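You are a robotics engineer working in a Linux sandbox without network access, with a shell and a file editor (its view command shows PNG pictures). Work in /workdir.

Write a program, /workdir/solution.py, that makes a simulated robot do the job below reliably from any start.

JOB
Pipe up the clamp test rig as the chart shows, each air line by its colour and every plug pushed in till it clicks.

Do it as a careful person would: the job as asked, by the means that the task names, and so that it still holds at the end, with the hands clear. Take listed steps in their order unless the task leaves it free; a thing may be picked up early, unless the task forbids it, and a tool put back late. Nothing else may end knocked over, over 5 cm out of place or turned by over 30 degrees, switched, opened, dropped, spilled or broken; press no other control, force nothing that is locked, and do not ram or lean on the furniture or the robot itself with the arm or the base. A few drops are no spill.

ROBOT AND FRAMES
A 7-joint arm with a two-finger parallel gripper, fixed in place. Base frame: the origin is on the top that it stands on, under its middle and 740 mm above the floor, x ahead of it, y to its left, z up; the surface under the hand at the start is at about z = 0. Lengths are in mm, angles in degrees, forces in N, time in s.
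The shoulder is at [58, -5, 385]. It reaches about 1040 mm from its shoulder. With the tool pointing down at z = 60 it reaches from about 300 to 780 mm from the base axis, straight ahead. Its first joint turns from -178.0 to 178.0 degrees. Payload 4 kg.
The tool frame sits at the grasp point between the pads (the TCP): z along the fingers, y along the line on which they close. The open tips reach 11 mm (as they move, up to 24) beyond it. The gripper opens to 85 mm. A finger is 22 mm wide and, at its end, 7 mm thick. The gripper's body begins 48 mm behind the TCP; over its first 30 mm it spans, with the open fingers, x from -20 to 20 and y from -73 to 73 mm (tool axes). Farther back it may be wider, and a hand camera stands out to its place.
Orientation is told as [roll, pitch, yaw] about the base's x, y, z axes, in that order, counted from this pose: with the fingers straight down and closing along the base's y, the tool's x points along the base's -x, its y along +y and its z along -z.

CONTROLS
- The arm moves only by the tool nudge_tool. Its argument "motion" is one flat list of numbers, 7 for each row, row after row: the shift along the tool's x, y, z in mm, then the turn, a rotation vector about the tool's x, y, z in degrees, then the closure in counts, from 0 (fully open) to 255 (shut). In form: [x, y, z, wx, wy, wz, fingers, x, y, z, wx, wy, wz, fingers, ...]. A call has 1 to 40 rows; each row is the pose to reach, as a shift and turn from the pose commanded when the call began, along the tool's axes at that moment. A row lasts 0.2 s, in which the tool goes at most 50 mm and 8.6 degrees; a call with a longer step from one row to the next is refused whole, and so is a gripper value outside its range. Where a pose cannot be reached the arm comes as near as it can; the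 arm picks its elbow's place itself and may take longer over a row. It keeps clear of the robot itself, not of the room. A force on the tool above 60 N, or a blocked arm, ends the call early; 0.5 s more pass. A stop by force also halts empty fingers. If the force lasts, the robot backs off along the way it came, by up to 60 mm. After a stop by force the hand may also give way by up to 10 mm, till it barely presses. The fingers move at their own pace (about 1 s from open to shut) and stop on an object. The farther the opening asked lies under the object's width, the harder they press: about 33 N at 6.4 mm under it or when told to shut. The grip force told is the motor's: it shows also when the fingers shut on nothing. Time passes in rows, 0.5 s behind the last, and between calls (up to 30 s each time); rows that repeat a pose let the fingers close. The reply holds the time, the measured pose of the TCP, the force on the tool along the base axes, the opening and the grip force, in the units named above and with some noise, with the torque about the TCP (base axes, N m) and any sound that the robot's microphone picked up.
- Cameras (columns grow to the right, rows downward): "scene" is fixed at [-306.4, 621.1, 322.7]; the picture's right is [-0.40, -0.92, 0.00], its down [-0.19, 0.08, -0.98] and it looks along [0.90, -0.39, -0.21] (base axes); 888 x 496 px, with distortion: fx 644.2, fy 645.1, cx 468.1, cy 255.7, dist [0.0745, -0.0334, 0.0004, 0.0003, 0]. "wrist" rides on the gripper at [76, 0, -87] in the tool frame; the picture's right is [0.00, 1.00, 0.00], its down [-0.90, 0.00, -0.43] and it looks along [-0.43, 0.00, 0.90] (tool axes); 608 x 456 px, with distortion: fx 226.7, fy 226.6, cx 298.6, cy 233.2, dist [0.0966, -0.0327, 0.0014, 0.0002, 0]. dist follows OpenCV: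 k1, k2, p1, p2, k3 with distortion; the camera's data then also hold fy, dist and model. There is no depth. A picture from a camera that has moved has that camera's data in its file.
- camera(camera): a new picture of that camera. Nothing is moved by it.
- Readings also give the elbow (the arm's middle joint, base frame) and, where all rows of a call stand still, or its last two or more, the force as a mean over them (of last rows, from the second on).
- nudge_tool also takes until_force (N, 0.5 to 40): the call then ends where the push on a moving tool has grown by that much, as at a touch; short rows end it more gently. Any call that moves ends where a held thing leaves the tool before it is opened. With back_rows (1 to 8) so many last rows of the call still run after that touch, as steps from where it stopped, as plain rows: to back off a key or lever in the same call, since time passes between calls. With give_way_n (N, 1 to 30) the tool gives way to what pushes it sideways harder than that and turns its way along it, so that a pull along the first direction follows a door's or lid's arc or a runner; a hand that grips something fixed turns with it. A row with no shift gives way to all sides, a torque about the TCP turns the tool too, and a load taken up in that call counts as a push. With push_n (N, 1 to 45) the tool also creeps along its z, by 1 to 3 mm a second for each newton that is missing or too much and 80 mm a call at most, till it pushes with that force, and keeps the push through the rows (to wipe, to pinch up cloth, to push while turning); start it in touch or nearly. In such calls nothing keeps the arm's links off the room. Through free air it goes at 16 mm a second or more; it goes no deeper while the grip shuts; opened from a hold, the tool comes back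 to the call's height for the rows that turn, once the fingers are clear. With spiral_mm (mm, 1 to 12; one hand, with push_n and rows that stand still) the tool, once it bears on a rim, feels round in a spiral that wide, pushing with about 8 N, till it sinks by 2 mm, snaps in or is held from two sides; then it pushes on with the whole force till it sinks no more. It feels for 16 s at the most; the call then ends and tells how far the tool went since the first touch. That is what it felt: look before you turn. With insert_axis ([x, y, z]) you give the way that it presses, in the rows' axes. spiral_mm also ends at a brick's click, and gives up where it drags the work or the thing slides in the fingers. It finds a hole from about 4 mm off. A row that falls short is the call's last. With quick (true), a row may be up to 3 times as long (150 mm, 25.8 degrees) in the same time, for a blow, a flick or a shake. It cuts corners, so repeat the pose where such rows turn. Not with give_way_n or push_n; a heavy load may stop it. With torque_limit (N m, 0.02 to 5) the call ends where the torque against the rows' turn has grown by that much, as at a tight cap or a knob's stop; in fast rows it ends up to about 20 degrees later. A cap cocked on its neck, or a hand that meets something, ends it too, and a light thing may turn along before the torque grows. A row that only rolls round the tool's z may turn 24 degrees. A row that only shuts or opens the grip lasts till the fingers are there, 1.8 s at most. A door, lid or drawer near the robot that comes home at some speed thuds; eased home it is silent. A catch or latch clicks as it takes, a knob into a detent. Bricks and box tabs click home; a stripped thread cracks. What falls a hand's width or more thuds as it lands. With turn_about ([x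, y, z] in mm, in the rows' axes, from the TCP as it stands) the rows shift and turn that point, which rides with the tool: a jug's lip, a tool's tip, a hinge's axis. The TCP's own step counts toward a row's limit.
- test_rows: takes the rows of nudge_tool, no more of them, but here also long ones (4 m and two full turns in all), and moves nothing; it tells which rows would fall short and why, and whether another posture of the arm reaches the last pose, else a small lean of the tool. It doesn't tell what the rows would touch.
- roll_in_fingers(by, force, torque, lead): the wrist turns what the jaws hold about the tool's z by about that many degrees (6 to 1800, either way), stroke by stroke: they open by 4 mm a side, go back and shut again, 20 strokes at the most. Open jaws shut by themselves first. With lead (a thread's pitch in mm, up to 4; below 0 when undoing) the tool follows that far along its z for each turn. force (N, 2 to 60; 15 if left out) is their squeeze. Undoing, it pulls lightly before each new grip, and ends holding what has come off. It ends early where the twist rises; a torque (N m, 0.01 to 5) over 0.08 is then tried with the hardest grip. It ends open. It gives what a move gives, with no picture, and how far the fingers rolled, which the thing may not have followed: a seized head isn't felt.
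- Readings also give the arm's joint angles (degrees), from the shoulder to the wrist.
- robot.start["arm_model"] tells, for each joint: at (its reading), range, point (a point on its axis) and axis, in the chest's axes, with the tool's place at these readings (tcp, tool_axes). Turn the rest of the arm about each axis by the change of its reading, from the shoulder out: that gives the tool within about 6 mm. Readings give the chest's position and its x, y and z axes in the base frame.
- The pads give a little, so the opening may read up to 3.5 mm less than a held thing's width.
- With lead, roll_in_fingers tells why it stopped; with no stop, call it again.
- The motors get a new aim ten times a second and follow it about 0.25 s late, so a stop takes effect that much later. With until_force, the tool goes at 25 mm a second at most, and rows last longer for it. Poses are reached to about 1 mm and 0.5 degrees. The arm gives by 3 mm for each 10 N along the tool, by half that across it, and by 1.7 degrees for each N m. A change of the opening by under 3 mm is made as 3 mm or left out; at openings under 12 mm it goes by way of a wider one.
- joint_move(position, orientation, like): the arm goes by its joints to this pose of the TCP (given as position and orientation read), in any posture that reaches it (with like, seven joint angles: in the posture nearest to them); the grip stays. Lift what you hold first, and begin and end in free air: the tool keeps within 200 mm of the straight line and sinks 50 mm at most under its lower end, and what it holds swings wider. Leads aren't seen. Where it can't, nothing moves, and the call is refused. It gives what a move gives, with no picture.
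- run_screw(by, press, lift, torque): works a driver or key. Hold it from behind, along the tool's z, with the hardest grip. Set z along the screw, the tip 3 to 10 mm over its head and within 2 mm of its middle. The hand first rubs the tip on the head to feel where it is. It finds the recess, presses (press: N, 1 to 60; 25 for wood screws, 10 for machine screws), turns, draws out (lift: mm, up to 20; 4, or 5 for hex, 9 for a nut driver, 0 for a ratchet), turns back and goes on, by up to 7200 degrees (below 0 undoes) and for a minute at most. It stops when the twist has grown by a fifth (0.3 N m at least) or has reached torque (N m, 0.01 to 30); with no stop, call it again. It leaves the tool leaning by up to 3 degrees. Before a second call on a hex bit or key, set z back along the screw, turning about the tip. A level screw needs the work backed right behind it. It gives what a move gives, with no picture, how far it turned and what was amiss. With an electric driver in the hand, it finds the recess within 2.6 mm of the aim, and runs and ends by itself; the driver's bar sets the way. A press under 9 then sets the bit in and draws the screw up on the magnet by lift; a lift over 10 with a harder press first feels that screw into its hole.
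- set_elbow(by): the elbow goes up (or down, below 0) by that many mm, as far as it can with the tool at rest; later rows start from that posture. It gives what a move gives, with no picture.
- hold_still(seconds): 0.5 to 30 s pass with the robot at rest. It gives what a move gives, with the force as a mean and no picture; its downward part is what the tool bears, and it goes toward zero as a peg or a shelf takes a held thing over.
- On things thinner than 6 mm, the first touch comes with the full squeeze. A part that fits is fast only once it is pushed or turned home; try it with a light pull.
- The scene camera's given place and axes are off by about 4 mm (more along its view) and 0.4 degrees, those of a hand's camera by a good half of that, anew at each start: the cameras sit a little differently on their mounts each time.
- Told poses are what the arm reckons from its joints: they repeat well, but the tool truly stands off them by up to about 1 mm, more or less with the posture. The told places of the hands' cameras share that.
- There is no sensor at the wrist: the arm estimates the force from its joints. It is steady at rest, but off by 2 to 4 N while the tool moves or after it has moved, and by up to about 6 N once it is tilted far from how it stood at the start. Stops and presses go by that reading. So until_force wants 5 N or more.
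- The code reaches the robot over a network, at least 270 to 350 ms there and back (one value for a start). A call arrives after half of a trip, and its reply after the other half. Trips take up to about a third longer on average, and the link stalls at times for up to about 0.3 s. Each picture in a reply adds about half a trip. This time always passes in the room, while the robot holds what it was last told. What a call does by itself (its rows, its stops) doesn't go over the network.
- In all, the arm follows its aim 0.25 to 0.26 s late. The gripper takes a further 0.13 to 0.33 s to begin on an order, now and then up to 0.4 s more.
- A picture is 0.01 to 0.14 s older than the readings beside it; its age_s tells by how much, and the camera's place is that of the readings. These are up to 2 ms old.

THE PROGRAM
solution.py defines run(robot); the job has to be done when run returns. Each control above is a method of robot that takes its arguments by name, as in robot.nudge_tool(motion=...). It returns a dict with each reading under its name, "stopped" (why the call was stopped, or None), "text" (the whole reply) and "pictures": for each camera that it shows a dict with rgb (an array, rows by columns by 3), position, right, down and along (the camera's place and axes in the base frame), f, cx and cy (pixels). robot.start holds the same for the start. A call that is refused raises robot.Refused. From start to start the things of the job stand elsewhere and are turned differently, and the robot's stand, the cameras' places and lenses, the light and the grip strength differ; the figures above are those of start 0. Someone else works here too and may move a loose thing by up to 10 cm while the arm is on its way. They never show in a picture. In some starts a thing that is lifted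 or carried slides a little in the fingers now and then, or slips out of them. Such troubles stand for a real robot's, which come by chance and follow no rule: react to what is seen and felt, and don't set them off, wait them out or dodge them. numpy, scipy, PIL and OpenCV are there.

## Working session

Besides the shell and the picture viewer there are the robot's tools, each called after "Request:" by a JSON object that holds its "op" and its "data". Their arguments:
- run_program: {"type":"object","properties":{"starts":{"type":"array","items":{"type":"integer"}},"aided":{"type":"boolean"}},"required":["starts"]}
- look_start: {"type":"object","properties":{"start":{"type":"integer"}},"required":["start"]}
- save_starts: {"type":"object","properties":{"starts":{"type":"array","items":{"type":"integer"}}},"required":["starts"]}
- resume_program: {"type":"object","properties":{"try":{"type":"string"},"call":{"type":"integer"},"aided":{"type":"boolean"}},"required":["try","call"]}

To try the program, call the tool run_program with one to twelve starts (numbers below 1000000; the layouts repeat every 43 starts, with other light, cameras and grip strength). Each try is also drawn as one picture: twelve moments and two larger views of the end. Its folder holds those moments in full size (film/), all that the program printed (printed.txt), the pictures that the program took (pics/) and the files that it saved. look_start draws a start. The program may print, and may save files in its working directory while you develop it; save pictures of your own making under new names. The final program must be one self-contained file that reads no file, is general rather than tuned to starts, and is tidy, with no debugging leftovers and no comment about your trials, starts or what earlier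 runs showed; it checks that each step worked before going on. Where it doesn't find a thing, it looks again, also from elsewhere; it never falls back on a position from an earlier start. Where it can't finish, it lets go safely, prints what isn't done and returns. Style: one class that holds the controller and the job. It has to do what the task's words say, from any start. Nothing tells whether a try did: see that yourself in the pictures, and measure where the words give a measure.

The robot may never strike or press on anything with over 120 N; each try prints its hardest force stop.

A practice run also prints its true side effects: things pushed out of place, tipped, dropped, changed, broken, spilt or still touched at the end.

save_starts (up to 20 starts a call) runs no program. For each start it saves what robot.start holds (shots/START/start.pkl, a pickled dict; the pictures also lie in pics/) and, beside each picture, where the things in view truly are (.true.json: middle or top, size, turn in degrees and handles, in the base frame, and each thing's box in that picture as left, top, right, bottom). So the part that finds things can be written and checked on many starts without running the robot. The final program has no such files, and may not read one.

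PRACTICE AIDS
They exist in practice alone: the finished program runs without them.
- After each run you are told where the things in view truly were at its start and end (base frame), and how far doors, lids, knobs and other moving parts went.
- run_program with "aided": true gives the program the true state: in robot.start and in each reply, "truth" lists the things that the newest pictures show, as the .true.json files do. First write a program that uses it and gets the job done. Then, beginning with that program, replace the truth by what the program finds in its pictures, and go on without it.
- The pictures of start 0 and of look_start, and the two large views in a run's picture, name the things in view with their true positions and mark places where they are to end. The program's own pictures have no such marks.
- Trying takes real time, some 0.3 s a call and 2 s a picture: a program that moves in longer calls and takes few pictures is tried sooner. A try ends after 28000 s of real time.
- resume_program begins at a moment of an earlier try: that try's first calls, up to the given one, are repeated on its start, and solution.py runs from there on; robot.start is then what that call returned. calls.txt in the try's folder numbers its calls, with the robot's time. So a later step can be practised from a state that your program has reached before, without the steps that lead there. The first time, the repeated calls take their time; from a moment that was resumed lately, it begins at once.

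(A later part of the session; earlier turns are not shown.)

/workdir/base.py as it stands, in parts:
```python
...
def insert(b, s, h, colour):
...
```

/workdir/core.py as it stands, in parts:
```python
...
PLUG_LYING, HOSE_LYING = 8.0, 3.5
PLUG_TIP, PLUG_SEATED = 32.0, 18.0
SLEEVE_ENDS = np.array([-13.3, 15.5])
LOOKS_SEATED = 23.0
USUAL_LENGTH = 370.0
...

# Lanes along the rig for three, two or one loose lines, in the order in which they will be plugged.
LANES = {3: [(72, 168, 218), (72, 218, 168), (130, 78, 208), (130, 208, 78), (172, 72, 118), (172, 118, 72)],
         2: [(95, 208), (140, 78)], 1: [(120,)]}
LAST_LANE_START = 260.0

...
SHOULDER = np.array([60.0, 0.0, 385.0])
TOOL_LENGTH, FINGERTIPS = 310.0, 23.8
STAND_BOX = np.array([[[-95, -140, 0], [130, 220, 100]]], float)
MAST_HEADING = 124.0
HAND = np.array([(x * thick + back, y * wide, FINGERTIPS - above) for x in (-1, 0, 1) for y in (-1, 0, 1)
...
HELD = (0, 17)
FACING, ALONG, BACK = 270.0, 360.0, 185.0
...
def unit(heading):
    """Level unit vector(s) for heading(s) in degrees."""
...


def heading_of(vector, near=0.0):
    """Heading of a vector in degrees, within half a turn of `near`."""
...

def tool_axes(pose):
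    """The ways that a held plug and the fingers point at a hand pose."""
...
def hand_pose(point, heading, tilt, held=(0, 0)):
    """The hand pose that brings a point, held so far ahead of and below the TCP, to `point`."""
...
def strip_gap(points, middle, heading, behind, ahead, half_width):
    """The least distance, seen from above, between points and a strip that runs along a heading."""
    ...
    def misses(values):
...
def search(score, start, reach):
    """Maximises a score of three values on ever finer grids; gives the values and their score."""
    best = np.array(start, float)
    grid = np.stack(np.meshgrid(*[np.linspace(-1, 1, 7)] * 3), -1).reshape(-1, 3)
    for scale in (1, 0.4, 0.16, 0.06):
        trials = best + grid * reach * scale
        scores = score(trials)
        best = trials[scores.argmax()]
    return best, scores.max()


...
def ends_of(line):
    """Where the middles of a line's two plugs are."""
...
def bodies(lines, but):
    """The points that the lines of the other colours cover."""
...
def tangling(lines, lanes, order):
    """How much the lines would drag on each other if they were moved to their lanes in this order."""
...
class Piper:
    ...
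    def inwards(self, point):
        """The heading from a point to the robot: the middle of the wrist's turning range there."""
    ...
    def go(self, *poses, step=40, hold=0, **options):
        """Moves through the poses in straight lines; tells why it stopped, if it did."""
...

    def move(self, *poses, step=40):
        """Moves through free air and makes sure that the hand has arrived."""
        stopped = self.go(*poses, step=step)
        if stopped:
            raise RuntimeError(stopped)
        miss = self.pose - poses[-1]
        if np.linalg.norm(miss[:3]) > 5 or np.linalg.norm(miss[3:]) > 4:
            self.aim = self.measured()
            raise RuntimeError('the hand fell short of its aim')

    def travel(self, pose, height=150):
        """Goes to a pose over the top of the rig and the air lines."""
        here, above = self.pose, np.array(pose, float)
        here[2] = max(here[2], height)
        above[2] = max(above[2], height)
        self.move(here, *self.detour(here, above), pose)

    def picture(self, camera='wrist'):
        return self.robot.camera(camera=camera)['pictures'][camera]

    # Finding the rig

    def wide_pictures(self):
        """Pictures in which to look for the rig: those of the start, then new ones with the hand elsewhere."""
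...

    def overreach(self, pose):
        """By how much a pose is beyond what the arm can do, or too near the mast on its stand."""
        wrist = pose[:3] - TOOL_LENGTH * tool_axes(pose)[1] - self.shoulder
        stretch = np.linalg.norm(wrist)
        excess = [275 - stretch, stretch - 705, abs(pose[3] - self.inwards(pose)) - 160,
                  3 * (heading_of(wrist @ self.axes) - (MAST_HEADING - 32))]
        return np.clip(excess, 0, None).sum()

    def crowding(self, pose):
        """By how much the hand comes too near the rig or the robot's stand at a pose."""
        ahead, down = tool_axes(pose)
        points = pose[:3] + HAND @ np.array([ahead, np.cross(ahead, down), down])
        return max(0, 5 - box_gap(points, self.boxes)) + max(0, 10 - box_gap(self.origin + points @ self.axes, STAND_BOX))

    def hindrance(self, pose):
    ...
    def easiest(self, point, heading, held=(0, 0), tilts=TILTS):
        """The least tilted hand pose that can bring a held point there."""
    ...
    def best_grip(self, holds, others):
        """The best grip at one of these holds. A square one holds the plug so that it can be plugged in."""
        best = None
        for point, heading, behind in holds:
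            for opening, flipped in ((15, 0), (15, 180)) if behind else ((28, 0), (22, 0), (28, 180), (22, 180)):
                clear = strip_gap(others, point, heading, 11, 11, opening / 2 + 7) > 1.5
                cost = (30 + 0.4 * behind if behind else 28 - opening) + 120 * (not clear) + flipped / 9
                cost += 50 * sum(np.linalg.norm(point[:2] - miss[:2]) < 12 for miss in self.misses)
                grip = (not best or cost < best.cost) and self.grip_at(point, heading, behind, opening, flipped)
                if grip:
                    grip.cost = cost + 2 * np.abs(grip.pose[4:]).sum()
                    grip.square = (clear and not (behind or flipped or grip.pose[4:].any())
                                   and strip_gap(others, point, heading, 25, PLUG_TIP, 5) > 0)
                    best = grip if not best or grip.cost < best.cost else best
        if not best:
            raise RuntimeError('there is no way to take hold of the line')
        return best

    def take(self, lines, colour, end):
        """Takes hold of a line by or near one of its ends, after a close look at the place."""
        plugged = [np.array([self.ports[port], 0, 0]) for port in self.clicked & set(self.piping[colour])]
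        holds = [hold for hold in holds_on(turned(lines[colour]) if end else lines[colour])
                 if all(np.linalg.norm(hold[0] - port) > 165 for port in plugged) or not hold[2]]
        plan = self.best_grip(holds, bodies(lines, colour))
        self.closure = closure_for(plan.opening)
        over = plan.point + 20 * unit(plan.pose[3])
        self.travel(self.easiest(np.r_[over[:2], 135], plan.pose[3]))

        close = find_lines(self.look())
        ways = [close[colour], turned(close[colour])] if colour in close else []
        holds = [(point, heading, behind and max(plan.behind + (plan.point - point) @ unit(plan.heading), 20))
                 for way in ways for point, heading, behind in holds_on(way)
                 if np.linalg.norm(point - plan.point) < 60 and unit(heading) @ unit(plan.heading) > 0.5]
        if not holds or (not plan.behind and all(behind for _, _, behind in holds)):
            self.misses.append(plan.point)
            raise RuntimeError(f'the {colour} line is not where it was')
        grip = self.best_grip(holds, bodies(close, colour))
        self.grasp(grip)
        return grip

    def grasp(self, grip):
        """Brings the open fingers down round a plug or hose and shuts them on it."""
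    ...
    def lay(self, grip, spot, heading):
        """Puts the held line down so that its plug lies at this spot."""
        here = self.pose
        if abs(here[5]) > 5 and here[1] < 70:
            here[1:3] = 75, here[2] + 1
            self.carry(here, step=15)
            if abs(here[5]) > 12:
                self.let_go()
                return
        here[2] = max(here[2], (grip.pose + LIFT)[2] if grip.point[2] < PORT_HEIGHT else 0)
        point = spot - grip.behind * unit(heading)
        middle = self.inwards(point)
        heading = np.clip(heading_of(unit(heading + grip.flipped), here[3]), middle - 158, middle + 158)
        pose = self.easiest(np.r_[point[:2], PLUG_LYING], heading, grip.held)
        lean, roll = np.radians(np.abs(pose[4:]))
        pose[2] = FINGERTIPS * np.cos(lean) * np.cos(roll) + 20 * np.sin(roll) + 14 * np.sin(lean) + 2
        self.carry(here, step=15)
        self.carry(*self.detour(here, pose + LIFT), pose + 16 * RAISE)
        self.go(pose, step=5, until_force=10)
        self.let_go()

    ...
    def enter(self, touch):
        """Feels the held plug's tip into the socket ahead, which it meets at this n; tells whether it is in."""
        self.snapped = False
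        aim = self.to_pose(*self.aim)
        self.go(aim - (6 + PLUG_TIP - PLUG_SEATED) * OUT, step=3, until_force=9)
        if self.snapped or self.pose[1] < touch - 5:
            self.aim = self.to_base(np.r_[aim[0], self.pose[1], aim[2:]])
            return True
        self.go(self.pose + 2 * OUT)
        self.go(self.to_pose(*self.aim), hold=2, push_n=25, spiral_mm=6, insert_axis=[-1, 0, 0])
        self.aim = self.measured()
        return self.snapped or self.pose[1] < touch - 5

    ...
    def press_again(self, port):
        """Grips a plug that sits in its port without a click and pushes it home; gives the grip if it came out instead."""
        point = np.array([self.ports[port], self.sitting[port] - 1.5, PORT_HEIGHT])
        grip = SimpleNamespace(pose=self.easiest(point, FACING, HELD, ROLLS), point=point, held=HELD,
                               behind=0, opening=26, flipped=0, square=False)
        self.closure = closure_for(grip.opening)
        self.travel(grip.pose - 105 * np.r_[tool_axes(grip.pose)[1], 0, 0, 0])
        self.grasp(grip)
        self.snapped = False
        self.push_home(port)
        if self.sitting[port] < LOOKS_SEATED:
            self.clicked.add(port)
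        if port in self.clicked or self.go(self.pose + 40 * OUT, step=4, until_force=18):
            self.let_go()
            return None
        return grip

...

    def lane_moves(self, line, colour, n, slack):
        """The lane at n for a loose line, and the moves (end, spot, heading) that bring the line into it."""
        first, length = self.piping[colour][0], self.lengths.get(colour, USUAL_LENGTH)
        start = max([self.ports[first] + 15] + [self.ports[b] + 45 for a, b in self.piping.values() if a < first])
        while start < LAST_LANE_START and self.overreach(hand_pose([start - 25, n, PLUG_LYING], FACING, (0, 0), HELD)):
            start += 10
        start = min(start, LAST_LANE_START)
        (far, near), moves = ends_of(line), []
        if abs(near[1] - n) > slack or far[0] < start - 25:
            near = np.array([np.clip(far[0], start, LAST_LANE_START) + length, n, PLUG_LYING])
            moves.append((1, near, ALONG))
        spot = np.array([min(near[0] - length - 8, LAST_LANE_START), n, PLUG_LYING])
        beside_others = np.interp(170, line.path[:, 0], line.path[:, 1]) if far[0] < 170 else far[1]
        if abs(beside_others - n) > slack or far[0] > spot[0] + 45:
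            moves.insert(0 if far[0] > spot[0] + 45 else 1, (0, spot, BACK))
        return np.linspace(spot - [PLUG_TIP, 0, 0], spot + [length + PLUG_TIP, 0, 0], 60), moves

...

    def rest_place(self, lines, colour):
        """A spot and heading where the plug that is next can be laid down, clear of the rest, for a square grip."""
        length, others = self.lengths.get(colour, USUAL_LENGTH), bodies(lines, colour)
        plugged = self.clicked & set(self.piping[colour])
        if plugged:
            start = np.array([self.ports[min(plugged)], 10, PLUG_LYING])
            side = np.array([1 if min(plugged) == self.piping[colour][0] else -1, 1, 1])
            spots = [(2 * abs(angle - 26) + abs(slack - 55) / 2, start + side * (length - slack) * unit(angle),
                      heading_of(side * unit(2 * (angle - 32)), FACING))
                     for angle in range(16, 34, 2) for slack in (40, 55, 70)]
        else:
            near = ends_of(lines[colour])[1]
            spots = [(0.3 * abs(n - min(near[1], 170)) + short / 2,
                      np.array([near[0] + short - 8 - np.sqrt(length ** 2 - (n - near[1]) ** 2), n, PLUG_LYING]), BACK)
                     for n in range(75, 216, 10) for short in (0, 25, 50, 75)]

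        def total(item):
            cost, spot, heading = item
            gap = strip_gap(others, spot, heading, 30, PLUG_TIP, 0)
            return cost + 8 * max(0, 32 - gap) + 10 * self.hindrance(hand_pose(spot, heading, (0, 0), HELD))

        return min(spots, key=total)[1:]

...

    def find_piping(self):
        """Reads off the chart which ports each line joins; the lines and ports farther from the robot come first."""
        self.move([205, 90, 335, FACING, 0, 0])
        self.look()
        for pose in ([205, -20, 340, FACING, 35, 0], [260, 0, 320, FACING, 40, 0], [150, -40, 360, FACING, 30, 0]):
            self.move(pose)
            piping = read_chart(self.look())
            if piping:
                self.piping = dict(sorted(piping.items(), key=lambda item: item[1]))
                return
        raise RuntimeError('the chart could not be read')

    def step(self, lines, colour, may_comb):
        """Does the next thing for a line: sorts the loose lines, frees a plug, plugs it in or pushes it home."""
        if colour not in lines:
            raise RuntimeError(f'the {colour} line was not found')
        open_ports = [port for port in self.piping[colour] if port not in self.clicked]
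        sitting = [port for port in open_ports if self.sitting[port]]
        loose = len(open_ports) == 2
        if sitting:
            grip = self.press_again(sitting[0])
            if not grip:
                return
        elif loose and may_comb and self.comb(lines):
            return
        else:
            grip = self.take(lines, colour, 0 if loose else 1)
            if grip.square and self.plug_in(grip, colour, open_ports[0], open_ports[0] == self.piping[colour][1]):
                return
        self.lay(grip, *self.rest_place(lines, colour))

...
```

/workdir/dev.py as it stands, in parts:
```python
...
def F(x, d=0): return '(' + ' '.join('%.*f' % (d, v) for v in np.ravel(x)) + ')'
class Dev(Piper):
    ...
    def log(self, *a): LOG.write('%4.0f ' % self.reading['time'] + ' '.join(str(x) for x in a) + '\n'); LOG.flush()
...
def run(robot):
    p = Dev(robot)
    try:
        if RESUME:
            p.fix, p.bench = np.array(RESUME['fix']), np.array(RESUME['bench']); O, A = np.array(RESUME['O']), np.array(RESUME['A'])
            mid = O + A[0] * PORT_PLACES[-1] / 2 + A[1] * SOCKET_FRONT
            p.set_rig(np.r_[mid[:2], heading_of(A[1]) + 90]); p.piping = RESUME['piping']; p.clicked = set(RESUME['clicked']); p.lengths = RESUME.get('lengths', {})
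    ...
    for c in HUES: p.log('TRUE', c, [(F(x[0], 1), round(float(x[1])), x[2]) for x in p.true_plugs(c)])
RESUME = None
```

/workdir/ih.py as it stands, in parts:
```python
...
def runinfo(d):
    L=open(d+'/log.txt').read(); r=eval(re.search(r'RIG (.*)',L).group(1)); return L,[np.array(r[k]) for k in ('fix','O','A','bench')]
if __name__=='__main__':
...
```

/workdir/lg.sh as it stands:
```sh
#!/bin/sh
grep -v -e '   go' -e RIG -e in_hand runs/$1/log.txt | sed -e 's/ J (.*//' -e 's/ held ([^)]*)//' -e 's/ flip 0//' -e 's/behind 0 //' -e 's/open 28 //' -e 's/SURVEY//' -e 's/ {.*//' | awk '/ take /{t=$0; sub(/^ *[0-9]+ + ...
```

```bash
cd /workdir && ./lg.sh 011_start13 | head -42; ./lg.sh 011_start9 | head -42; ./lg.sh 011_start1 | head -42; grep -h -e END -e MAST -e 'MOVE FAILED' runs/011_*/log.txt
```

```text
  28 PIPING
  30 #0 b<r (-70 57 183) (281 17 348) | r (95 23 200) (444 82 359) | y (79 123 187) (462 168 7)
        take yellow 1 (464 168 25 367 0 0) square w 17.6 -> lay (646 218) 360
  57 #1 b<r (-70 57 182) (281 17 348) | r (95 23 200) (444 82 359) | y (263 163 195) (644 218 2)
        take yellow 0 (262 163 25 195 0 0) square w 17.6 -> lay (250 218) 185
  82 #2 b<r (-70 57 182) (282 17 348) | r (95 23 200) (445 81 358) | y (250 217 184) (636 217 359)
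        take red 1 (445 81 25 359 0 0) square w 17.6 -> lay (565 168) 360
 108 #3 b<r (-62 57 180) (294 35 352) | r (245 26 217) (568 171 12) | y (250 217 185) (635 218 359)
        take red 0 (293 65 25 220 0 0) behind 65 open 15 ROUGH w 5.2 -> lay (205 168) 185
 133 #4 b (-62 57 180) (293 35 351) | r (210 170 180) (567 176 3) | y (250 217 185) (636 217 359)
 144  TROUBLE the fingers did not close on the line
 154 #5 b (-62 58 180) (291 25 348) | r (210 170 180) (566 176 3) | y (250 217 184) (636 218 359)
        take blue 1 (289 37 33 349 12 -24) ROUGH w 15.6 -> lay (372 72) 360
 176 #6 b (-65 58 184) (291 60 352) | r (210 170 180) (567 176 3) | y (250 217 184) (636 218 359)
        take blue 1 (292 63 28 353 0 -10) ROUGH w 17.2 -> lay (372 72) 360
 204 #7 b (15 65 182) (371 69 359) | r (210 170 180) (567 176 3) | y (251 217 185) (636 218 359)
        take blue 0 (14 66 25 182 0 0) square w 17.6 233  PLUG blue 0 True CLICK
 236 #8 b (-27 6 268) (267 149 351) | r (210 170 181) (567 176 3) | y (250 217 185) (636 218 359)
 247  TROUBLE the fingers came down on something
 255 #9 b (-27 5 268) (267 149 352) | r (210 172 179) (567 176 3) | y (250 217 184) (636 217 359)
        take blue 1 (268 149 25 352 0 0) ROUGH w 17.2 -> lay (283 113) 336
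 280 #10 b (-26 6 268) (272 120 346) | r (210 172 178) (567 176 3) | y (250 217 185) (636 218 359)
        take blue 1 (272 119 25 346 0 0) square w 17.6 309  PLUG blue 1 True CLICK
 312 #11 b (-27 5 269) (139 6 270) | r (209 172 179) (566 176 3) | y (250 218 185) (636 218 359)
        take red 1 (568 176 25 363 0 0) square w 17.6 -> lay (567 95) 360
 338 #12 b (-26 5 269) (139 5 270) | r (220 168 161) (567 95 359) | y (250 217 184) (636 218 359)
        take red 0 (220 169 25 161 0 0) square w 17.6 -> lay (202 95) 185
 365    MOVE FAILED (280 90 335 270 0 0) -> (278 95 335 270 1 0) (11 22 16 94 -6 66 52) the hand fell short of its aim
 368 #13 b (-27 6 268) (138 6 270) | r (201 93 186) (557 95 358) | y (250 217 185) (636 218 359)
        take red 0 (200 93 25 185 0 0) square w 17.2 408  PLUG red 2 True CLICK
 410 #14 b (-27 6 268) (138 6 269) | r (188 5 269) (458 168 359) | y (250 217 184) (636 218 359)
        take red 1 (459 168 25 359 0 0) square w 17.6 440  PLUG red 4 True CLICK
 443 #15 b (-26 5 269) (138 6 270) | r (188 5 271) (322 5 271) | y (250 217 184) (635 217 359)
        take yellow 1 (637 217 25 358 0 0) square w 17.6 -> lay (646 120) 360
 470 #16 b (-27 5 269) (138 6 269) | r (188 5 270) (322 4 271) | y (275 214 157) (645 120 359)
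        take yellow 0 (276 215 25 158 0 0) square w 17.6 -> lay (251 120) 185
 498 #17 b (-26 5 269) (138 6 269) | r<y (188 5 271) (322 5 271) | y (252 121 184) (637 121 359)
        take yellow 0 (251 122 25 184 0 0) square w 17.6 531  PLUG yellow 3 False NOCLICK
 -> lay (249 195) 185
 544 #18 b (-27 6 268) (138 6 269) | r (187 5 271) (322 5 271) | y (251 193 186) (636 223 5)
        take yellow 1 (638 223 25 364 0 0) square w 17.6 -> lay (646 120) 360
 571 #19 b (-27 6 268) (138 6 270) | r (188 6 271) (322 6 271) | y (270 192 163) (646 118 0)
  26 PIPING
  30 #0 b<r (-100 92 178) (255 75 358) | r (104 50 200) (442 167 19) | y (-116 176 186) (269 214 7)
  36    MAST 87 (462 173 134 379 -0 0) (100 48 39 99 -40 47 -62)
        take red 1 (443 167 25 380 0 0) square w 17.6 -> lay (568 168) 360
  47    MAST 68 (568 168 42 360 0 0) (106 56 26 103 -44 32 -51)
  49    MAST 70 (569 168 26 360 0 0) (105 57 25 103 -45 30 -50)
  50    MAST 70 (569 168 26 360 0 0) (105 57 25 103 -45 30 -50)
  52    MAST 70 (569 168 26 360 0 0) (105 57 25 103 -45 30 -50)
  54    MAST 50 (569 168 140 360 0 0) (111 45 35 103 -36 44 -58)
  58 #1 b<r (-88 92 182) (270 80 358) | r (227 74 208) (568 167 2) | y (-116 176 185) (269 214 7)
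        take red 0 (284 108 25 211 0 0) behind 71 open 15 ROUGH w 4.4 -> lay (202 168) 185
  84 #2 b (-88 92 181) (268 81 351) | r (207 171 180) (564 170 2) | y (-116 176 186) (269 214 7)
        take blue 1 (268 81 25 352 0 0) square w 17.2 -> lay (373 72) 360
 111 #3 b (18 93 176) (373 72 360) | r (207 171 179) (564 170 1) | y (-115 176 185) (269 214 7)
        take yellow 1 (269 214 25 366 0 0) square w 17.6 -> lay (647 218) 360
 131    MAST 74 (644 218 44 360 12 -0) (104 58 23 92 -50 43 -50)
 133    MAST 76 (643 218 28 360 12 -0) (103 60 22 92 -51 42 -50)
 134    MAST 76 (643 218 28 360 12 -0) (103 60 22 92 -51 42 -50)
 136    MAST 76 (643 218 28 360 12 -0) (103 60 22 92 -51 42 -50)
 138    MAST 72 (620 217 138 360 12 -0) (105 49 29 92 -43 53 -55)
 143 #4 b (18 93 175) (373 72 360) | r (207 171 179) (564 171 2) | y (260 205 183) (646 217 2)
        take blue 0 (16 93 25 175 0 0) square w 17.6 175  PLUG blue 0 True CLICK
 178 #5 b (-26 6 269) (267 152 352) | r (207 171 180) (565 171 2) | y (260 205 183) (646 217 2)
 190  TROUBLE the fingers came down on something
 199 #6 b (-26 6 269) (266 152 353) | r (207 176 177) (564 170 1) | y (260 205 183) (646 217 2)
        take blue 1 (169 152 25 360 0 0) behind 99 open 15 ROUGH w 5.2 -> lay (284 114) 336
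 225 #7 b (-25 6 266) (262 171 355) | r (208 185 175) (564 170 1) | y (260 205 183) (646 217 3)
        take blue 1 (175 168 25 365 0 0) behind 88 open 15 ROUGH w 5.6 -> lay (281 123) 340
 252 #8 b (-25 6 267) (262 171 353) | r (207 186 175) (564 170 1) | y (260 205 182) (646 216 2)
        take blue 1 (176 170 25 369 0 0) behind 87 open 15 ROUGH w 5.2 -> lay (277 133) 344
 279 #9 b (-25 6 267) (267 160 354) | r (207 187 174) (564 170 0) | y (260 205 183) (647 216 2)
        take blue 1 (267 160 25 354 0 0) open 22 square w 17.6 311  PLUG blue 1 True CLICK
 314 #10 b (-25 6 268) (138 6 270) | r (207 187 175) (563 170 1) | y (260 205 183) (646 217 2)
 320    MAST 71 (582 171 130 361 -0 -1) (105 44 22 101 -24 40 -71)
 322    MAST 91 (563 170 42 361 -0 -1) (99 54 16 102 -28 29 -65)
 324    MAST 89 (564 169 47 361 -0 -1) (99 54 16 102 -28 29 -65)
 326    MAST 93 (563 170 24 361 -0 -1) (98 56 15 101 -28 27 -64)
 328    MAST 93 (563 170 24 361 -0 -1) (98 56 15 102 -28 27 -64)
        take red 1 (564 170 25 361 0 0) square w 17.6 -> lay (568 95) 360
 330    MAST 87 (563 169 78 361 -0 -1) (100 50 18 102 -26 33 -66)
 338    MAST 78 (569 94 140 360 0 0) (103 36 20 117 -24 30 -66)
 343 #11 b (-25 6 268) (138 6 270) | r (226 180 157) (569 93 357) | y (260 204 183) (646 216 3)
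  26 PIPING
  29 #0 b (14 118 173) (366 70 352) | r (113 55 181) (470 54 359) | y (13 211 176) (398 182 356)
        take blue 1 (338 73 25 354 0 0) behind 32 open 15 ROUGH w 4.8 -> lay (371 130) 360
  56 #1 b (12 119 187) (367 129 358) | r (113 54 181) (470 53 360) | y (13 210 176) (398 182 357)
        take red 1 (471 54 25 360 0 0) square w 17.7 -> lay (567 78) 360
  73    MAST 75 (567 82 46 360 0 -17) (104 52 21 121 -33 31 -56)
  75    MAST 79 (567 82 30 360 0 -17) (103 54 20 121 -34 28 -55)
  76    MAST 80 (566 82 30 360 0 -17) (102 54 20 121 -34 28 -55)
  77    MAST 80 (566 82 30 360 0 -17) (102 54 20 121 -34 28 -55)
  79    MAST 56 (566 114 136 360 0 -17) (110 42 31 116 -25 48 -62)
  84 #2 b (11 119 187) (367 130 358) | r (209 66 184) (566 77 360) | y (12 211 176) (398 182 356)
        take yellow 1 (398 182 25 357 0 0) square w 17.7 -> lay (646 208) 360
 114 #3 b (12 119 187) (367 130 358) | r (209 65 185) (566 77 0) | y (261 206 180) (646 207 1)
        take blue 0 (11 119 25 187 0 0) square w 17.7 144  PLUG blue 0 True CLICK
 147 #4 b (-26 7 268) (260 183 3) | r (209 66 184) (566 77 0) | y (261 206 181) (647 207 2)
        take blue 1 (230 182 25 365 0 0) behind 32 open 15 ROUGH w 4.8 -> lay (270 142) 348
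 174 #5 b (-26 7 268) (267 146 352) | r (209 65 185) (567 77 0) | y (261 206 180) (647 207 2)
        take blue 1 (267 146 25 352 0 0) square w 17.7 204  PLUG blue 1 True CLICK
 206 #6 b (-26 7 268) (139 6 270) | r (210 66 184) (567 77 360) | y (260 206 180) (647 208 2)
        take red 1 (567 80 28 361 0 -10) ROUGH w 16.8 -> lay (568 95) 360
 234 #7 b (-26 7 269) (139 7 270) | r (212 66 191) (568 96 0) | y (261 206 180) (648 208 1)
        take red 0 (212 67 25 190 0 0) square w 17.7 -> lay (203 95) 185
 261 #8 b (-26 7 269) (139 6 270) | r (202 93 186) (559 97 358) | y (261 206 180) (647 208 1)
        take red 0 (202 94 25 185 0 0) square w 17.7 293  PLUG red 2 True CLICK
 296 #9 b (-26 6 270) (139 6 269) | r (188 6 270) (460 164 357) | y (261 206 180) (647 207 2)
        take red 1 (461 164 25 356 0 0) square w 17.7 332  PLUG red 4 True NOCLICK
 335 #10 b (-25 7 269) (139 7 270) | r (188 7 271) (323 11 272) | y (261 206 180) (647 208 2)
 352  AGAIN 4 True
 354 #11 b (-26 7 269) (139 7 270) | r (188 7 271) (322 6 272) | y (261 206 180) (647 208 1)
        take yellow 1 (643 208 26 361 12 0) ROUGH w 17.7 -> lay (647 120) 360
 370    MOVE FAILED (643 207 80 361 12 0) -> (643 207 81 361 12 0) (78 47 -18 115 3 19 -94) stopped in row 4: the held thing left the tool; the commande
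 370  TROUBLE stopped in row 4: the held thing left the tool; the commanded pose is now the measured one
 379 #12 b (-25 7 269) (139 7 270) | r (188 7 271) (322 6 271) | y (262 207 180) (648 205 0)
        take yellow 1 (645 205 26 360 12 0) ROUGH w 17.7 -> lay (647 120) 360
 406 #13 b (-25 7 269) (139 6 270) | r (188 6 272) (322 6 272) | y (273 206 160) (647 121 359)
        take yellow 0 (273 206 25 160 0 0) square w 17.7 -> lay (252 120) 185
 433 #14 b (-26 7 269) (139 6 270) | r<y (188 7 271) (322 6 272) | y (253 123 183) (639 122 359)
        take yellow 0 (252 124 25 184 0 0) square w 17.1 470  PLUG yellow 3 True NOCLICK
 472 #15 b (-26 7 269) (139 7 269) | r<y (188 6 271) (322 7 272) | y<r (163 112 195) (543 177 3)
        take yellow 1 (544 177 25 364 0 0) square w 17.7 -> lay (647 120) 360
 499 #16 b (-25 8 269) (139 7 270) | r<y (189 7 271) (322 7 272) | y (262 147 173) (648 120 359)
        take yellow 0 (320 144 25 185 0 0) behind 62 open 15 ROUGH w 4.5 -> lay (260 195) 185
  73    MAST 75 (567 82 46 360 0 -17) (104 52 21 121 -33 31 -56)
  75    MAST 79 (567 82 30 360 0 -17) (103 54 20 121 -34 28 -55)
  76    MAST 80 (566 82 30 360 0 -17) (102 54 20 121 -34 28 -55)
  77    MAST 80 (566 82 30 360 0 -17) (102 54 20 121 -34 28 -55)
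  79    MAST 56 (566 114 136 360 0 -17) (110 42 31 116 -25 48 -62)
 370    MOVE FAILED (643 207 80 361 12 0) -> (643 207 81 361 12 0) (78 47 -18 115 3 19 -94) stopped in row 4: the held thing left the tool; the commande
 781    MOVE FAILED (261 201 79 177 0 -0) -> (261 201 80 177 0 -0) (15 88 -86 92 88 86 76) stopped in row 4: the held thing left the tool; the commande
 859 END 6 mast 56 None
 365    MOVE FAILED (280 90 335 270 0 0) -> (278 95 335 270 1 0) (11 22 16 94 -6 66 52) the hand fell short of its aim
1050 END 6 mast 172 None
 808 END 6 mast 144 None
 434    MOVE FAILED (280 90 335 270 0 0) -> (281 84 335 270 0 -0) (72 24 16 91 -7 67 -54) the hand fell short of its aim
 723    MOVE FAILED (618 124 45 360 0 -10) -> (619 123 45 360 -0 -10) (12 48 2 131 -18 11 97) stopped in row 5: the held thing left the tool; the commande
 819 END 6 mast 119 None
 900 END 6 mast 185 None
  36    MAST 87 (462 173 134 379 -0 0) (100 48 39 99 -40 47 -62)
  47    MAST 68 (568 168 42 360 0 0) (106 56 26 103 -44 32 -51)
  49    MAST 70 (569 168 26 360 0 0) (105 57 25 103 -45 30 -50)
  50    MAST 70 (569 168 26 360 0 0) (105 57 25 103 -45 30 -50)
  52    MAST 70 (569 168 26 360 0 0) (105 57 25 103 -45 30 -50)
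  54    MAST 50 (569 168 140 360 0 0) (111 45 35 103 -36 44 -58)
 131    MAST 74 (644 218 44 360 12 -0) (104 58 23 92 -50 43 -50)
 133    MAST 76 (643 218 28 360 12 -0) (103 60 22 92 -51 42 -50)
 134    MAST 76 (643 218 28 360 12 -0) (103 60 22 92 -51 42 -50)
 136    MAST 76 (643 218 28 360 12 -0) (103 60 22 92 -51 42 -50)
 138    MAST 72 (620 217 138 360 12 -0) (105 49 29 92 -43 53 -55)
 320    MAST 71 (582 171 130 361 -0 -1) (105 44 22 101 -24 40 -71)
 322    MAST 91 (563 170 42 361 -0 -1) (99 54 16 102 -28 29 -65)
 324    MAST 89 (564 169 47 361 -0 -1) (99 54 16 102 -28 29 -65)
 326    MAST 93 (563 170 24 361 -0 -1) (98 56 15 101 -28 27 -64)
 328    MAST 93 (563 170 24 361 -0 -1) (98 56 15 102 -28 27 -64)
 330    MAST 87 (563 169 78 361 -0 -1) (100 50 18 102 -26 33 -66)
 338    MAST 78 (569 94 140 360 0 0) (103 36 20 117 -24 30 -66)
 543    MAST 93 (561 179 134 363 -0 -0) (98 43 16 100 -17 39 -76)
1010 END 6 mast 50 None
```

```bash
cd /workdir && grep -h -B2 'came down' runs/011_*/log.txt | grep -v -e SURVEY -e '^--' | cut -c1-150; awk '$1>=732 && $1<=782' runs/011_start17/log.txt | cut -c1-170; awk '$1>=368 && $1<=410' runs/011_start13/log.txt | cut -c1-170; awk '$1>=296 && $1<=352' runs/011_start1/log.txt | cut -c1-170; ls runs/011_start9/film
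```

```text
 247    go (192.0 151.9 24.6 368.7 0.0 0.0) {'until_force': 10} -> (191.9 151.9 38.3 368.6 0.0 0.0) F (0 -1 1) w 14.8  stopped in row 4: the force on 
 247  TROUBLE the fingers came down on something
 300    go (238.9 168.0 24.6 361.3 0.0 0.0) {'until_force': 10} -> (238.0 168.3 39.4 361.8 0.0 -0.6) F (-1 -3 2) w 14.9  stopped in row 4: the force o
 300  TROUBLE the fingers came down on something
 190    go (185.8 152.6 24.6 366.0 0.0 0.0) {'until_force': 10} -> (185.3 153.2 37.4 366.0 -0.1 0.1) F (0 1 1) w 14.8  stopped in row 5: the force on 
 190  TROUBLE the fingers came down on something
 732 SURVEY#24 b (271 77 190) (622 135 11) | r (77 4 268) (211 5 268) | y<r (-28 6 268) (162 6 269) {1: 19.0, 3: 19.5, 0: 20.0, 2: 20.25}
 744  take blue 0 (272 77 25 189 0 0) behind 0 open 28 flip 0 square held (0.0 17.2) w 17.7 J (83 59 32 104 -54 34 -96)
 749   in_hand (0.6 -0.8) true (0.6 0.6 -0.4) tilt 90 dh 0 w 17.7
 754    go (263.4 18.5 61.5 270.0 0.0 0.0) {'until_force': 9} -> (263.9 27.0 62.6 269.7 -0.2 -0.1) F (1 2 -2) w 17.7  stopped in row 7: the force on the tool changed by a
 755    go (263.9 29.0 62.6 269.7 -0.2 -0.1)  -> (263.6 27.4 62.3 270.2 0.3 -0.1) F (1 -2 1) w 17.7  
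 773    go (263.9 29.0 62.6 269.7 -0.2 -0.1) {'push_n': 25} -> (264.1 24.5 62.1 269.5 -1.7 -0.6) F (0 8 4) w 17.1  
 775    go (264.1 -0.5 62.1 269.5 -1.7 -0.6) {'until_force': 24} -> (264.0 16.9 62.2 268.8 -3.3 -1.1) F (1 -2 0) w 17.1 snap stopped in row 7: the force on the tool chang
 776    go (264.0 16.9 62.2 268.8 -3.3 -1.1)  -> (264.0 16.9 62.2 268.8 -3.3 -1.1) F (1 -2 0) w 17.1  
 781  PLUG blue 4 True CLICK
 368 SURVEY#13 b (-27 6 268) (138 6 270) | r (201 93 186) (557 95 358) | y (250 217 185) (636 218 359) {0: 20.25, 1: 20.75}
 381  take red 0 (200 93 25 185 0 0) behind 0 open 28 flip 0 square held (0.0 16.0) w 17.2 J (-10 57 -4 96 7 27 132)
 387   in_hand (2.3 2.5) true (2.8 -0.0 -1.1) tilt 90 dh 0 w 17.6
 391    go (193.7 19.1 61.6 270.0 0.0 0.0) {'until_force': 9} -> (195.7 27.0 61.8 269.8 -0.4 0.2) F (-1 0 1) w 17.6  stopped in row 7: the force on the tool changed by as
 392    go (195.7 29.0 61.8 269.8 -0.4 0.2)  -> (195.3 27.4 61.3 270.3 0.3 0.5) F (0 -3 3) w 17.6  
 403    go (195.7 29.0 61.8 269.8 -0.4 0.2) {'push_n': 25} -> (195.3 20.1 62.1 270.1 -4.7 0.5) F (1 1 -1) w 17.2 snap stopped in row 3: it sank and bears again, or is hel
 404    go (195.3 20.1 62.1 270.1 -4.7 0.5)  -> (195.3 20.0 62.1 270.1 -4.7 0.5) F (1 0 -1) w 17.2  
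 408  PLUG red 2 True CLICK
 410 SURVEY#14 b (-27 6 268) (138 6 269) | r (188 5 269) (458 168 359) | y (250 217 184) (636 218 359) {0: 20.25, 1: 20.75, 2: 20.0}
 296 SURVEY#9 b (-26 6 270) (139 6 269) | r (188 6 270) (460 164 357) | y (261 206 180) (647 207 2) {0: 20.75, 1: 20.5, 2: 20.5}
 308  take red 1 (461 164 25 356 0 0) behind 0 open 28 flip 0 square held (0.0 16.0) w 17.7 J (72 52 -1 119 4 9 -72)
 314   in_hand (0.1 0.5) true (0.0 -0.9 -0.3) tilt 91 dh -5 w 16.8
 318    go (318.3 18.5 62.5 270.0 0.0 0.0) {'until_force': 9} -> (318.1 32.8 61.0 270.3 -0.1 0.3) F (-0 1 -5) w 16.5  stopped in row 5: the force on the tool changed by a
 320    go (318.1 34.8 61.0 270.3 -0.1 0.3)  -> (316.6 34.9 62.3 270.2 0.2 -0.1) F (2 -1 -2) w 16.5  
 325    go (318.1 34.8 61.0 270.3 -0.1 0.3) {'push_n': 25} -> (318.6 22.8 61.2 269.6 -2.9 -0.2) F (0 1 -1) w 15.3  stopped in row 3: it sank and bears again, or is held f
 327    go (318.6 -2.2 61.2 269.6 -2.9 -0.2) {'until_force': 24} -> (318.7 22.6 61.1 269.2 -3.3 -0.3) F (-0 2 -2) w 15.3  stopped in row 6: the force on the tool changed 
 328    go (318.7 22.6 61.1 269.2 -3.3 -0.3)  -> (318.7 22.6 61.1 269.3 -3.4 -0.3) F (-0 2 -2) w 15.3  
 332  PLUG red 4 True NOCLICK
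 335 SURVEY#10 b (-25 7 269) (139 7 270) | r (188 7 271) (323 11 272) | y (261 206 180) (647 208 2) {0: 21.25, 1: 20.75, 2: 20.75, 4: 24.5}
 346    go (317.5 -2.0 62.0 270.0 0.0 0.0) {'until_force': 24} -> (318.1 17.8 62.7 269.9 -1.8 0.2) F (0 -0 -2) w 15.3 snap stopped in row 7: the force on the tool changed
 347    go (318.1 17.8 62.7 269.9 -1.8 0.2)  -> (318.1 17.8 62.7 269.8 -1.8 0.2) F (-0 -0 -2) w 15.3  
 352  AGAIN 4 True
00_0s.png
01_36s.png
02_75s.png
03_117s.png
04_172s.png
05_244s.png
06_338s.png
07_477s.png
08_656s.png
09_767s.png
10_903s.png
11_1012s.png
```

View /workdir/runs/011_start9/film.png

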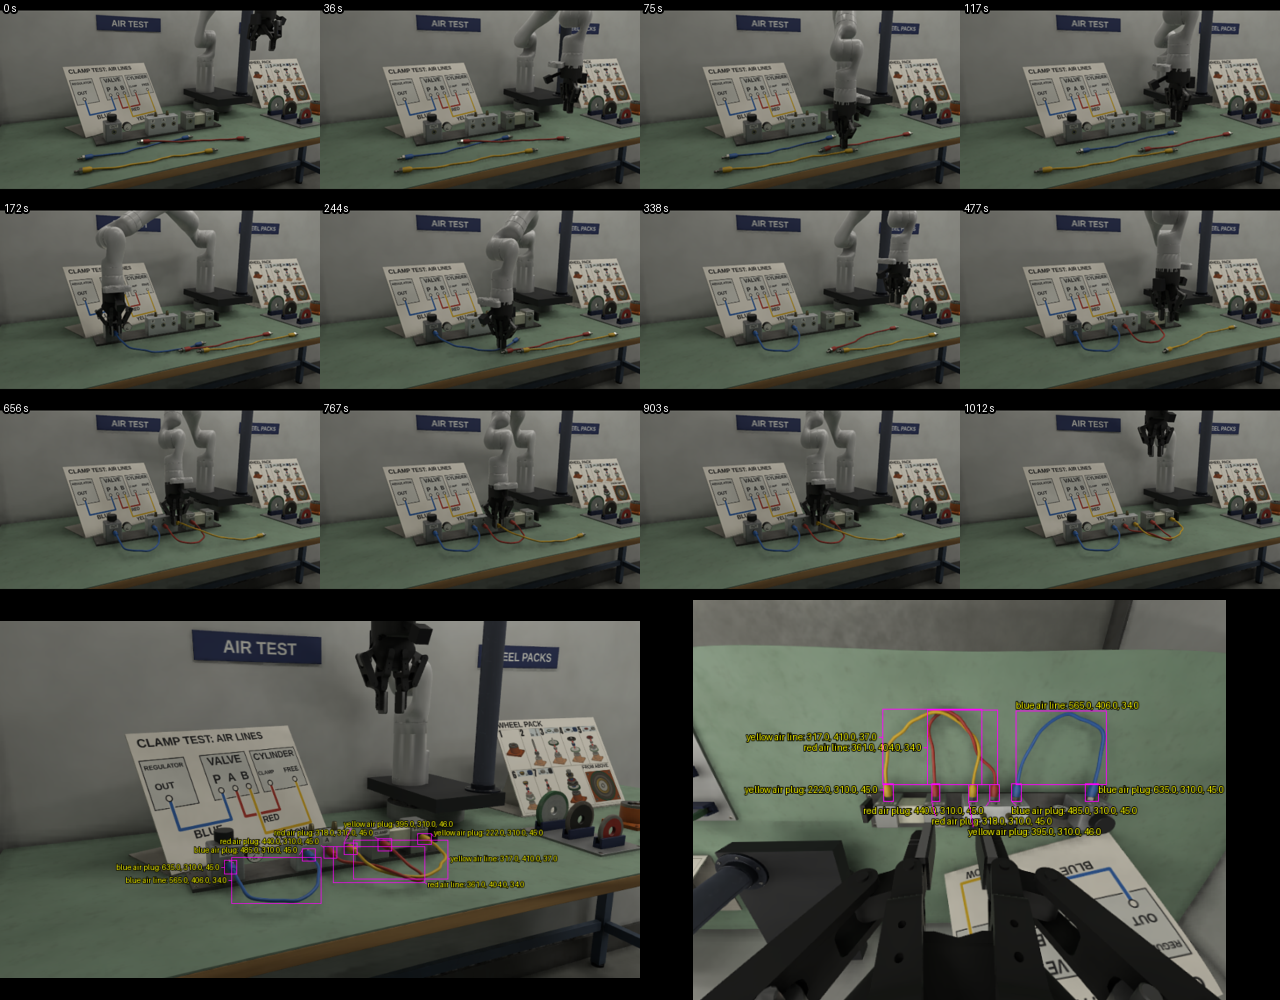

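```bash
cd /workdir && python - <<'EOF'
s=open('core.py').read()
def rep(a,b,cnt=1):
    global s
    assert s.count(a)>=1,a
    s=s.replace(a,b,cnt)
def between(a,b,new):
    global s
    i=s.index(a); j=s.index(b,i); s=s[:i]+new+s[j:]
rep("SLEEVE_ENDS = np.array([-13.3, 15.5])","SLEEVE_ENDS = np.array([-13.5, 14.9])")
between("# Lanes along","LAST_LANE_START",'''# Lanes along the rig as (least, best, greatest) n. A plan gives its own cost and a lane for each loose line,
# in the order in which they will be plugged, such that each plug will lie clear when its turn comes.
INNER, MIDDLE, OUTER = (58, 76, 88), (105, 120, 135), (197, 212, 230)
LANE_PLANS = [(0, MIDDLE, INNER, OUTER), (0, MIDDLE, OUTER, INNER),
              (0.5, (160, 175, 215), MIDDLE, INNER), (1.5, (160, 175, 215), INNER, MIDDLE),
              (2, INNER, (168, 180, 190), (212, 222, 232)), (2, INNER, (212, 222, 232), (168, 180, 190)),
              (0, (55, 95, 140), OUTER), (0, (105, 150, 235), INNER),
              (0, (50, 205, 238))]
''')
between("    def move(self, *poses, step=40):","    def travel(",'''    def move(self, *poses, step=40):
        """Moves through free air, in short stages on the mast's side, and makes sure that the hand has arrived."""
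        stops = [k for k, pose in enumerate(poses[:-1], 1) if self.bearing(pose) > MAST_BEARING - 60]
        for stage in np.split(np.array(poses, float), stops):
            stopped = self.go(*stage, step=step)
            if stopped:
                raise RuntimeError(stopped)
            self.raise_elbow()
        for _ in range(2):
            miss = self.pose - poses[-1]
            if np.linalg.norm(miss[:3]) < 5 and np.linalg.norm(miss[3:]) < 4:
                return
            self.go(poses[-1], hold=3)
        raise RuntimeError('the hand fell short of its aim')

    def raise_elbow(self):
        """Brings the elbow back up when it has swung far aside, or towards the mast."""
        elbow = heading_of(np.array(self.reading['elbow']) - SHOULDER)
        swing = elbow - self.bearing(self.pose)
        if abs(swing) > 25 or (swing > 4 and elbow > MAST_BEARING - 42):
            self.reading = self.robot.set_elbow(by=200)

''')
between("    def overreach(self, pose):","    def crowding(",'''    def wrist(self, pose):
        """Where the wrist is at a pose, from the shoulder and along the base's axes."""
        return (pose[:3] - TOOL_LENGTH * tool_axes(pose)[1] - self.shoulder) @ self.axes

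    def bearing(self, pose):
        return heading_of(self.wrist(pose))

    def overreach(self, pose):
        """By how much a pose is beyond what the arm can do, or too near the mast on its stand."""
        stretch = np.linalg.norm(self.wrist(pose))
        excess = [275 - stretch, stretch - 705, abs(pose[3] - self.inwards(pose)) - 160,
                  3 * (self.bearing(pose) - (MAST_BEARING - 32))]
        return np.clip(excess, 0, None).sum()

''')
rep("MAST_HEADING = 124.0","MAST_BEARING = 124.0")
rep('''        """The best grip at one of these holds. A square one holds the plug so that it can be plugged in."""''',
    '''        """The best grip at one of these holds, or None. A square one holds the plug fit to be plugged in."""''')
rep("""        if not best:
            raise RuntimeError('there is no way to take hold of the line')
        return best
""","""        return best
""")
rep("""        plan = self.best_grip(holds, bodies(lines, colour))
""","""        plan = self.best_grip(holds, bodies(lines, colour))
        if not plan:
            raise RuntimeError(f'there is no way to take hold of the {colour} line')
""")
between("        if not holds or (not plan.behind","        self.grasp(grip)",'''        grip = self.best_grip(holds, np.vstack([bodies(close, colour), bodies(lines, colour)]))
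        if not grip or grip.cost > plan.cost + 60:
            self.misses.append(plan.point)
            raise RuntimeError(f'the {colour} line does not lie as it seemed')
''')
rep("here[1:3] = 75, here[2] + 1","here[1:3] = 90, here[2] + 1")
rep("self.pose[1] < touch - 5","self.pose[1] < touch - 3",2)
between("    def lane_moves(","    def rest_place(",'''    def lane_moves(self, line, colour, lane):
        """Where a loose line would lie in a lane, and the moves (end, spot, heading) that bring it there."""
        least, n, greatest = lane
        first, length = self.piping[colour][0], self.lengths.get(colour, USUAL_LENGTH)
        start = max([self.ports[first] + 15] + [self.ports[b] + 45 for a, b in self.piping.values() if a < first])
        while start < LAST_LANE_START and self.overreach(hand_pose([start - 25, n, PLUG_LYING], FACING, (0, 0), HELD)):
            start += 10
        start = min(start, LAST_LANE_START)
        (far, near), moves = ends_of(line), []
        if not least < near[1] < greatest or far[0] < start - 30:
            near = np.array([np.clip(far[0], start, LAST_LANE_START) + length, n, PLUG_LYING])
            moves.append((1, near, ALONG))
        spot = np.array([min(near[0] - length - 4, LAST_LANE_START), n, PLUG_LYING])
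        beside_others = np.interp(170, line.path[:, 0], line.path[:, 1]) if far[0] < 170 else far[1]
        if far[0] > spot[0] + 60:
            moves.insert(0, (0, spot, BACK))
        elif not least < beside_others < greatest:
            moves.append((0, spot, BACK))
        return np.linspace(spot - [PLUG_TIP, 0, 0], spot + [length + PLUG_TIP, 0, 0], 60), moves

    def comb(self, lines):
        """Makes the next move that sorts the loose lines into lanes, the upper ones first; tells whether one was due."""
        loose = [colour for colour in self.piping if colour in lines and not self.clicked & set(self.piping[colour])]
        options = []
        for cost, *lanes in (plan for plan in LANE_PLANS if len(plan) == len(loose) + 1):
            places, moves = {}, {}
            for colour, lane in zip(loose, lanes):
                places[colour], moves[colour] = self.lane_moves(lines[colour], colour, lane)
                for end, spot, heading in moves[colour]:
                    pose = self.easiest(spot, heading, HELD)
                    cost += 1 + abs(spot[1] - ends_of(lines[colour])[end][1]) / 200
                    cost += self.hindrance(pose) + abs(pose[5]) / 24
            for order in permutations(colour for colour in loose if moves[colour]):
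                options.append((cost + tangling(lines, places, order), order and (order[0], *moves[order[0]][0])))
        move = min(options, key=lambda option: option[0])[1]
        if move:
            colour, end, spot, heading = move
            self.lay(self.take(lines, colour, end), spot, heading)
        return bool(move)

''')
rep("    def rest_place(self, lines, colour):","    def rest_place(self, lines, colour, grip):")
rep("self.rest_place(lines, colour))","self.rest_place(lines, colour, grip))")
rep("heading_of(side * unit(2 * (angle - 32)), FACING))","heading_of(side * unit(angle - 34), FACING))")
rep("""            near = ends_of(lines[colour])[1]
            spots""","""            far = self.pose[:3] + grip.behind * unit(grip.heading)
            span = ends_of(lines[colour])[1] - far
            near = far + span * min(1, length / np.linalg.norm(span))
            spots""")
rep("short - 8 - np.sqrt","short - 4 - np.sqrt")
rep("""            gap = strip_gap(others, spot, heading, 30, PLUG_TIP, 0)
            return cost + 8 * max(0, 32 - gap) + 10 * self.hindrance(hand_pose(spot, heading, (0, 0), HELD))
""","""            cost += 8 * max(0, 32 - strip_gap(others, spot, heading, 30, PLUG_TIP, 0))
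            cost += 6 * max(0, 10 - strip_gap(others, spot, heading, 110, 0, 0))
            return cost + 10 * self.hindrance(hand_pose(spot, heading, (0, 0), HELD))
""")
rep("""point=point, held=HELD,
                               behind=0,""","""point=point, heading=FACING,
                               held=HELD, behind=0,""")
open('core.py','w').write(s)
d=open('dev.py').read()
d=d.replace('''    def find_piping(self):''','''    def raise_elbow(self):
        r = self.reading; p = self.pose; super().raise_elbow()
        if r is not self.reading: self.log('   go ELBOW', F(r['joint angles']), '->', F(self.reading['joint angles']), 'dt %.1f' % (self.reading['time'] - r['time']), 'dpose', F(self.pose - p, 1), (self.reading['stopped'] or '')[:60])
    def find_piping(self):''')
open('dev.py','w').write(d)
EOF
cat core.py dev.py > solution.py; python t4.py | grep take
```

```text
   take blue 1 [206.  44.  30. 357.   0. -17.] 0 28 0 False lay [371.  76.] 360.0
   take blue 1 [336.  74.  25. 355.   0.   0.] 34 15 0 False lay [371. 120.] 360.0
   take yellow 1 [417. 221.  25. 364.   0.   0.] 0 28 0 True lay [418. 175.] 360.0
   take blue 1 [296.  64.  28. 351.   0. -10.] 0 28 0 False lay [371.  76.] 360.0
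   take blue 1 [220.  76.  25. 375.   0.   0.] 0 28 0 True lay [370.  76.] 360.0
   take yellow 1 [243. 121.  25. 374.   0.   0.] 0 28 0 True lay [646. 212.] 360.0
   take red 1 [442. 167.  25. 379.   0.   0.] 0 28 0 True lay [568. 180.] 360.0
   take red 1 [444.  82.  25. 358.   0.   0.] 0 28 0 True lay [565.  76.] 360.0
   take blue 1 [380.  75.  26. 358.  12.   0.] 0 28 0 False lay [386. 120.] 360.0
   take red 1 [185.  69.  25. 342.   0.   0.] 46 15 0 False lay [571. 212.] 360.0
   take red 1 [531. 156.  25. 362.   0.   0.] 0 28 0 True lay [567. 222.] 360.0
   take red 1 [446.  80.  25. 348.   0.   0.] 0 28 0 True lay [563. 222.] 360.0
```

```bash
cd /workdir && awk '{print}' runs/010_start13/calls.txt | sed -n '78,92p' | cut -c1-120; python - <<'EOF'
import re
d=open('/workdir/dev.py').read()
r=eval(re.search(r'RIG (.*)',open('/workdir/runs/010_start13/log.txt').read()).group(1))
r.update(piping={'blue': [0, 1], 'red': [2, 4], 'yellow': [3, 5]},clicked=[0],lengths={'blue':355,'red':357,'yellow':386},only=['blue'])
d=d[:d.index('RESUME = ')]+'RESUME = %r\n'%r
d=d.replace("if RESUME:","if robot.start['time'] > 5:")
d=d.replace("""    def step(self, lines, colour, may_comb):
""","""    def step(self, lines, colour, may_comb):
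        if self.robot.start['time'] > 5 and colour not in RESUME['only']: raise KeyError('enough')
""")
open('/workdir/dev.py','w').write(d)
EOF
cat core.py dev.py > solution.py
```

```text
78 143.7 s nudge_tool
79 144.0 s camera
80 146.2 s nudge_tool
81 147.2 s nudge_tool
82 149.0 s nudge_tool
83 150.8 s nudge_tool
84 153.2 s nudge_tool
85 155.9 s nudge_tool
86 157.5 s nudge_tool
87 158.5 s nudge_tool
88 160.3 s nudge_tool
89 162.8 s nudge_tool
90 167.2 s nudge_tool
91 167.5 s camera
92 173.3 s nudge_tool
```

Request:
{"op": "resume_program", "data": {"try": "010_start13", "call": 91, "aided": true}}

```text
start 13: the program ran to its end; ended at 340 s after 89 calls; force stops 0; side effects: none; picture: runs/012_start13/film.png
truly, at the start (base frame, mm): blue air line middle [583.0, -166.0, 4.0]; blue air plug middle [722.0, -290.0, 8.0], turned -136.0 degrees; blue air plug middle [431.0, -57.0, 8.0], turned -124.0 degrees; red air line middle [484.0, -38.0, 5.0]; red air plug middle [579.0, -197.0, 8.0], turned -161.0 degrees; red air plug middle [363.0, 104.0, 8.0], turned -133.0 degrees; yellow air line middle [537.0, 21.0, 4.0]; yellow air plug middle [662.0, -137.0, 8.0], turned -142.0 degrees; yellow air plug middle [412.0, 180.0, 8.0], turned -142.0 degrees
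truly, at the end (base frame, mm): blue air line middle [642.0, -138.0, 40.0]; blue air plug middle [633.0, -264.0, 45.0], turned -43.0 degrees; blue air plug middle [527.0, -159.0, 45.0], turned 128.0 degrees; red air line middle [420.0, 67.0, 4.0]; red air plug middle [559.0, -59.0, 8.0], turned -129.0 degrees; red air plug middle [285.0, 197.0, 8.0], turned -134.0 degrees; yellow air line middle [435.0, 172.0, 4.0]; yellow air plug middle [540.0, 1.0, 8.0], turned -153.0 degrees; yellow air plug middle [307.0, 328.0, 8.0], turned -136.0 degrees; piping chart middle [352.0, -306.0, 133.0], turned 134.0 degrees
Trying again: the fingers did not close on the line.
Trying again: the fingers did not close on the line.
CRASH
```

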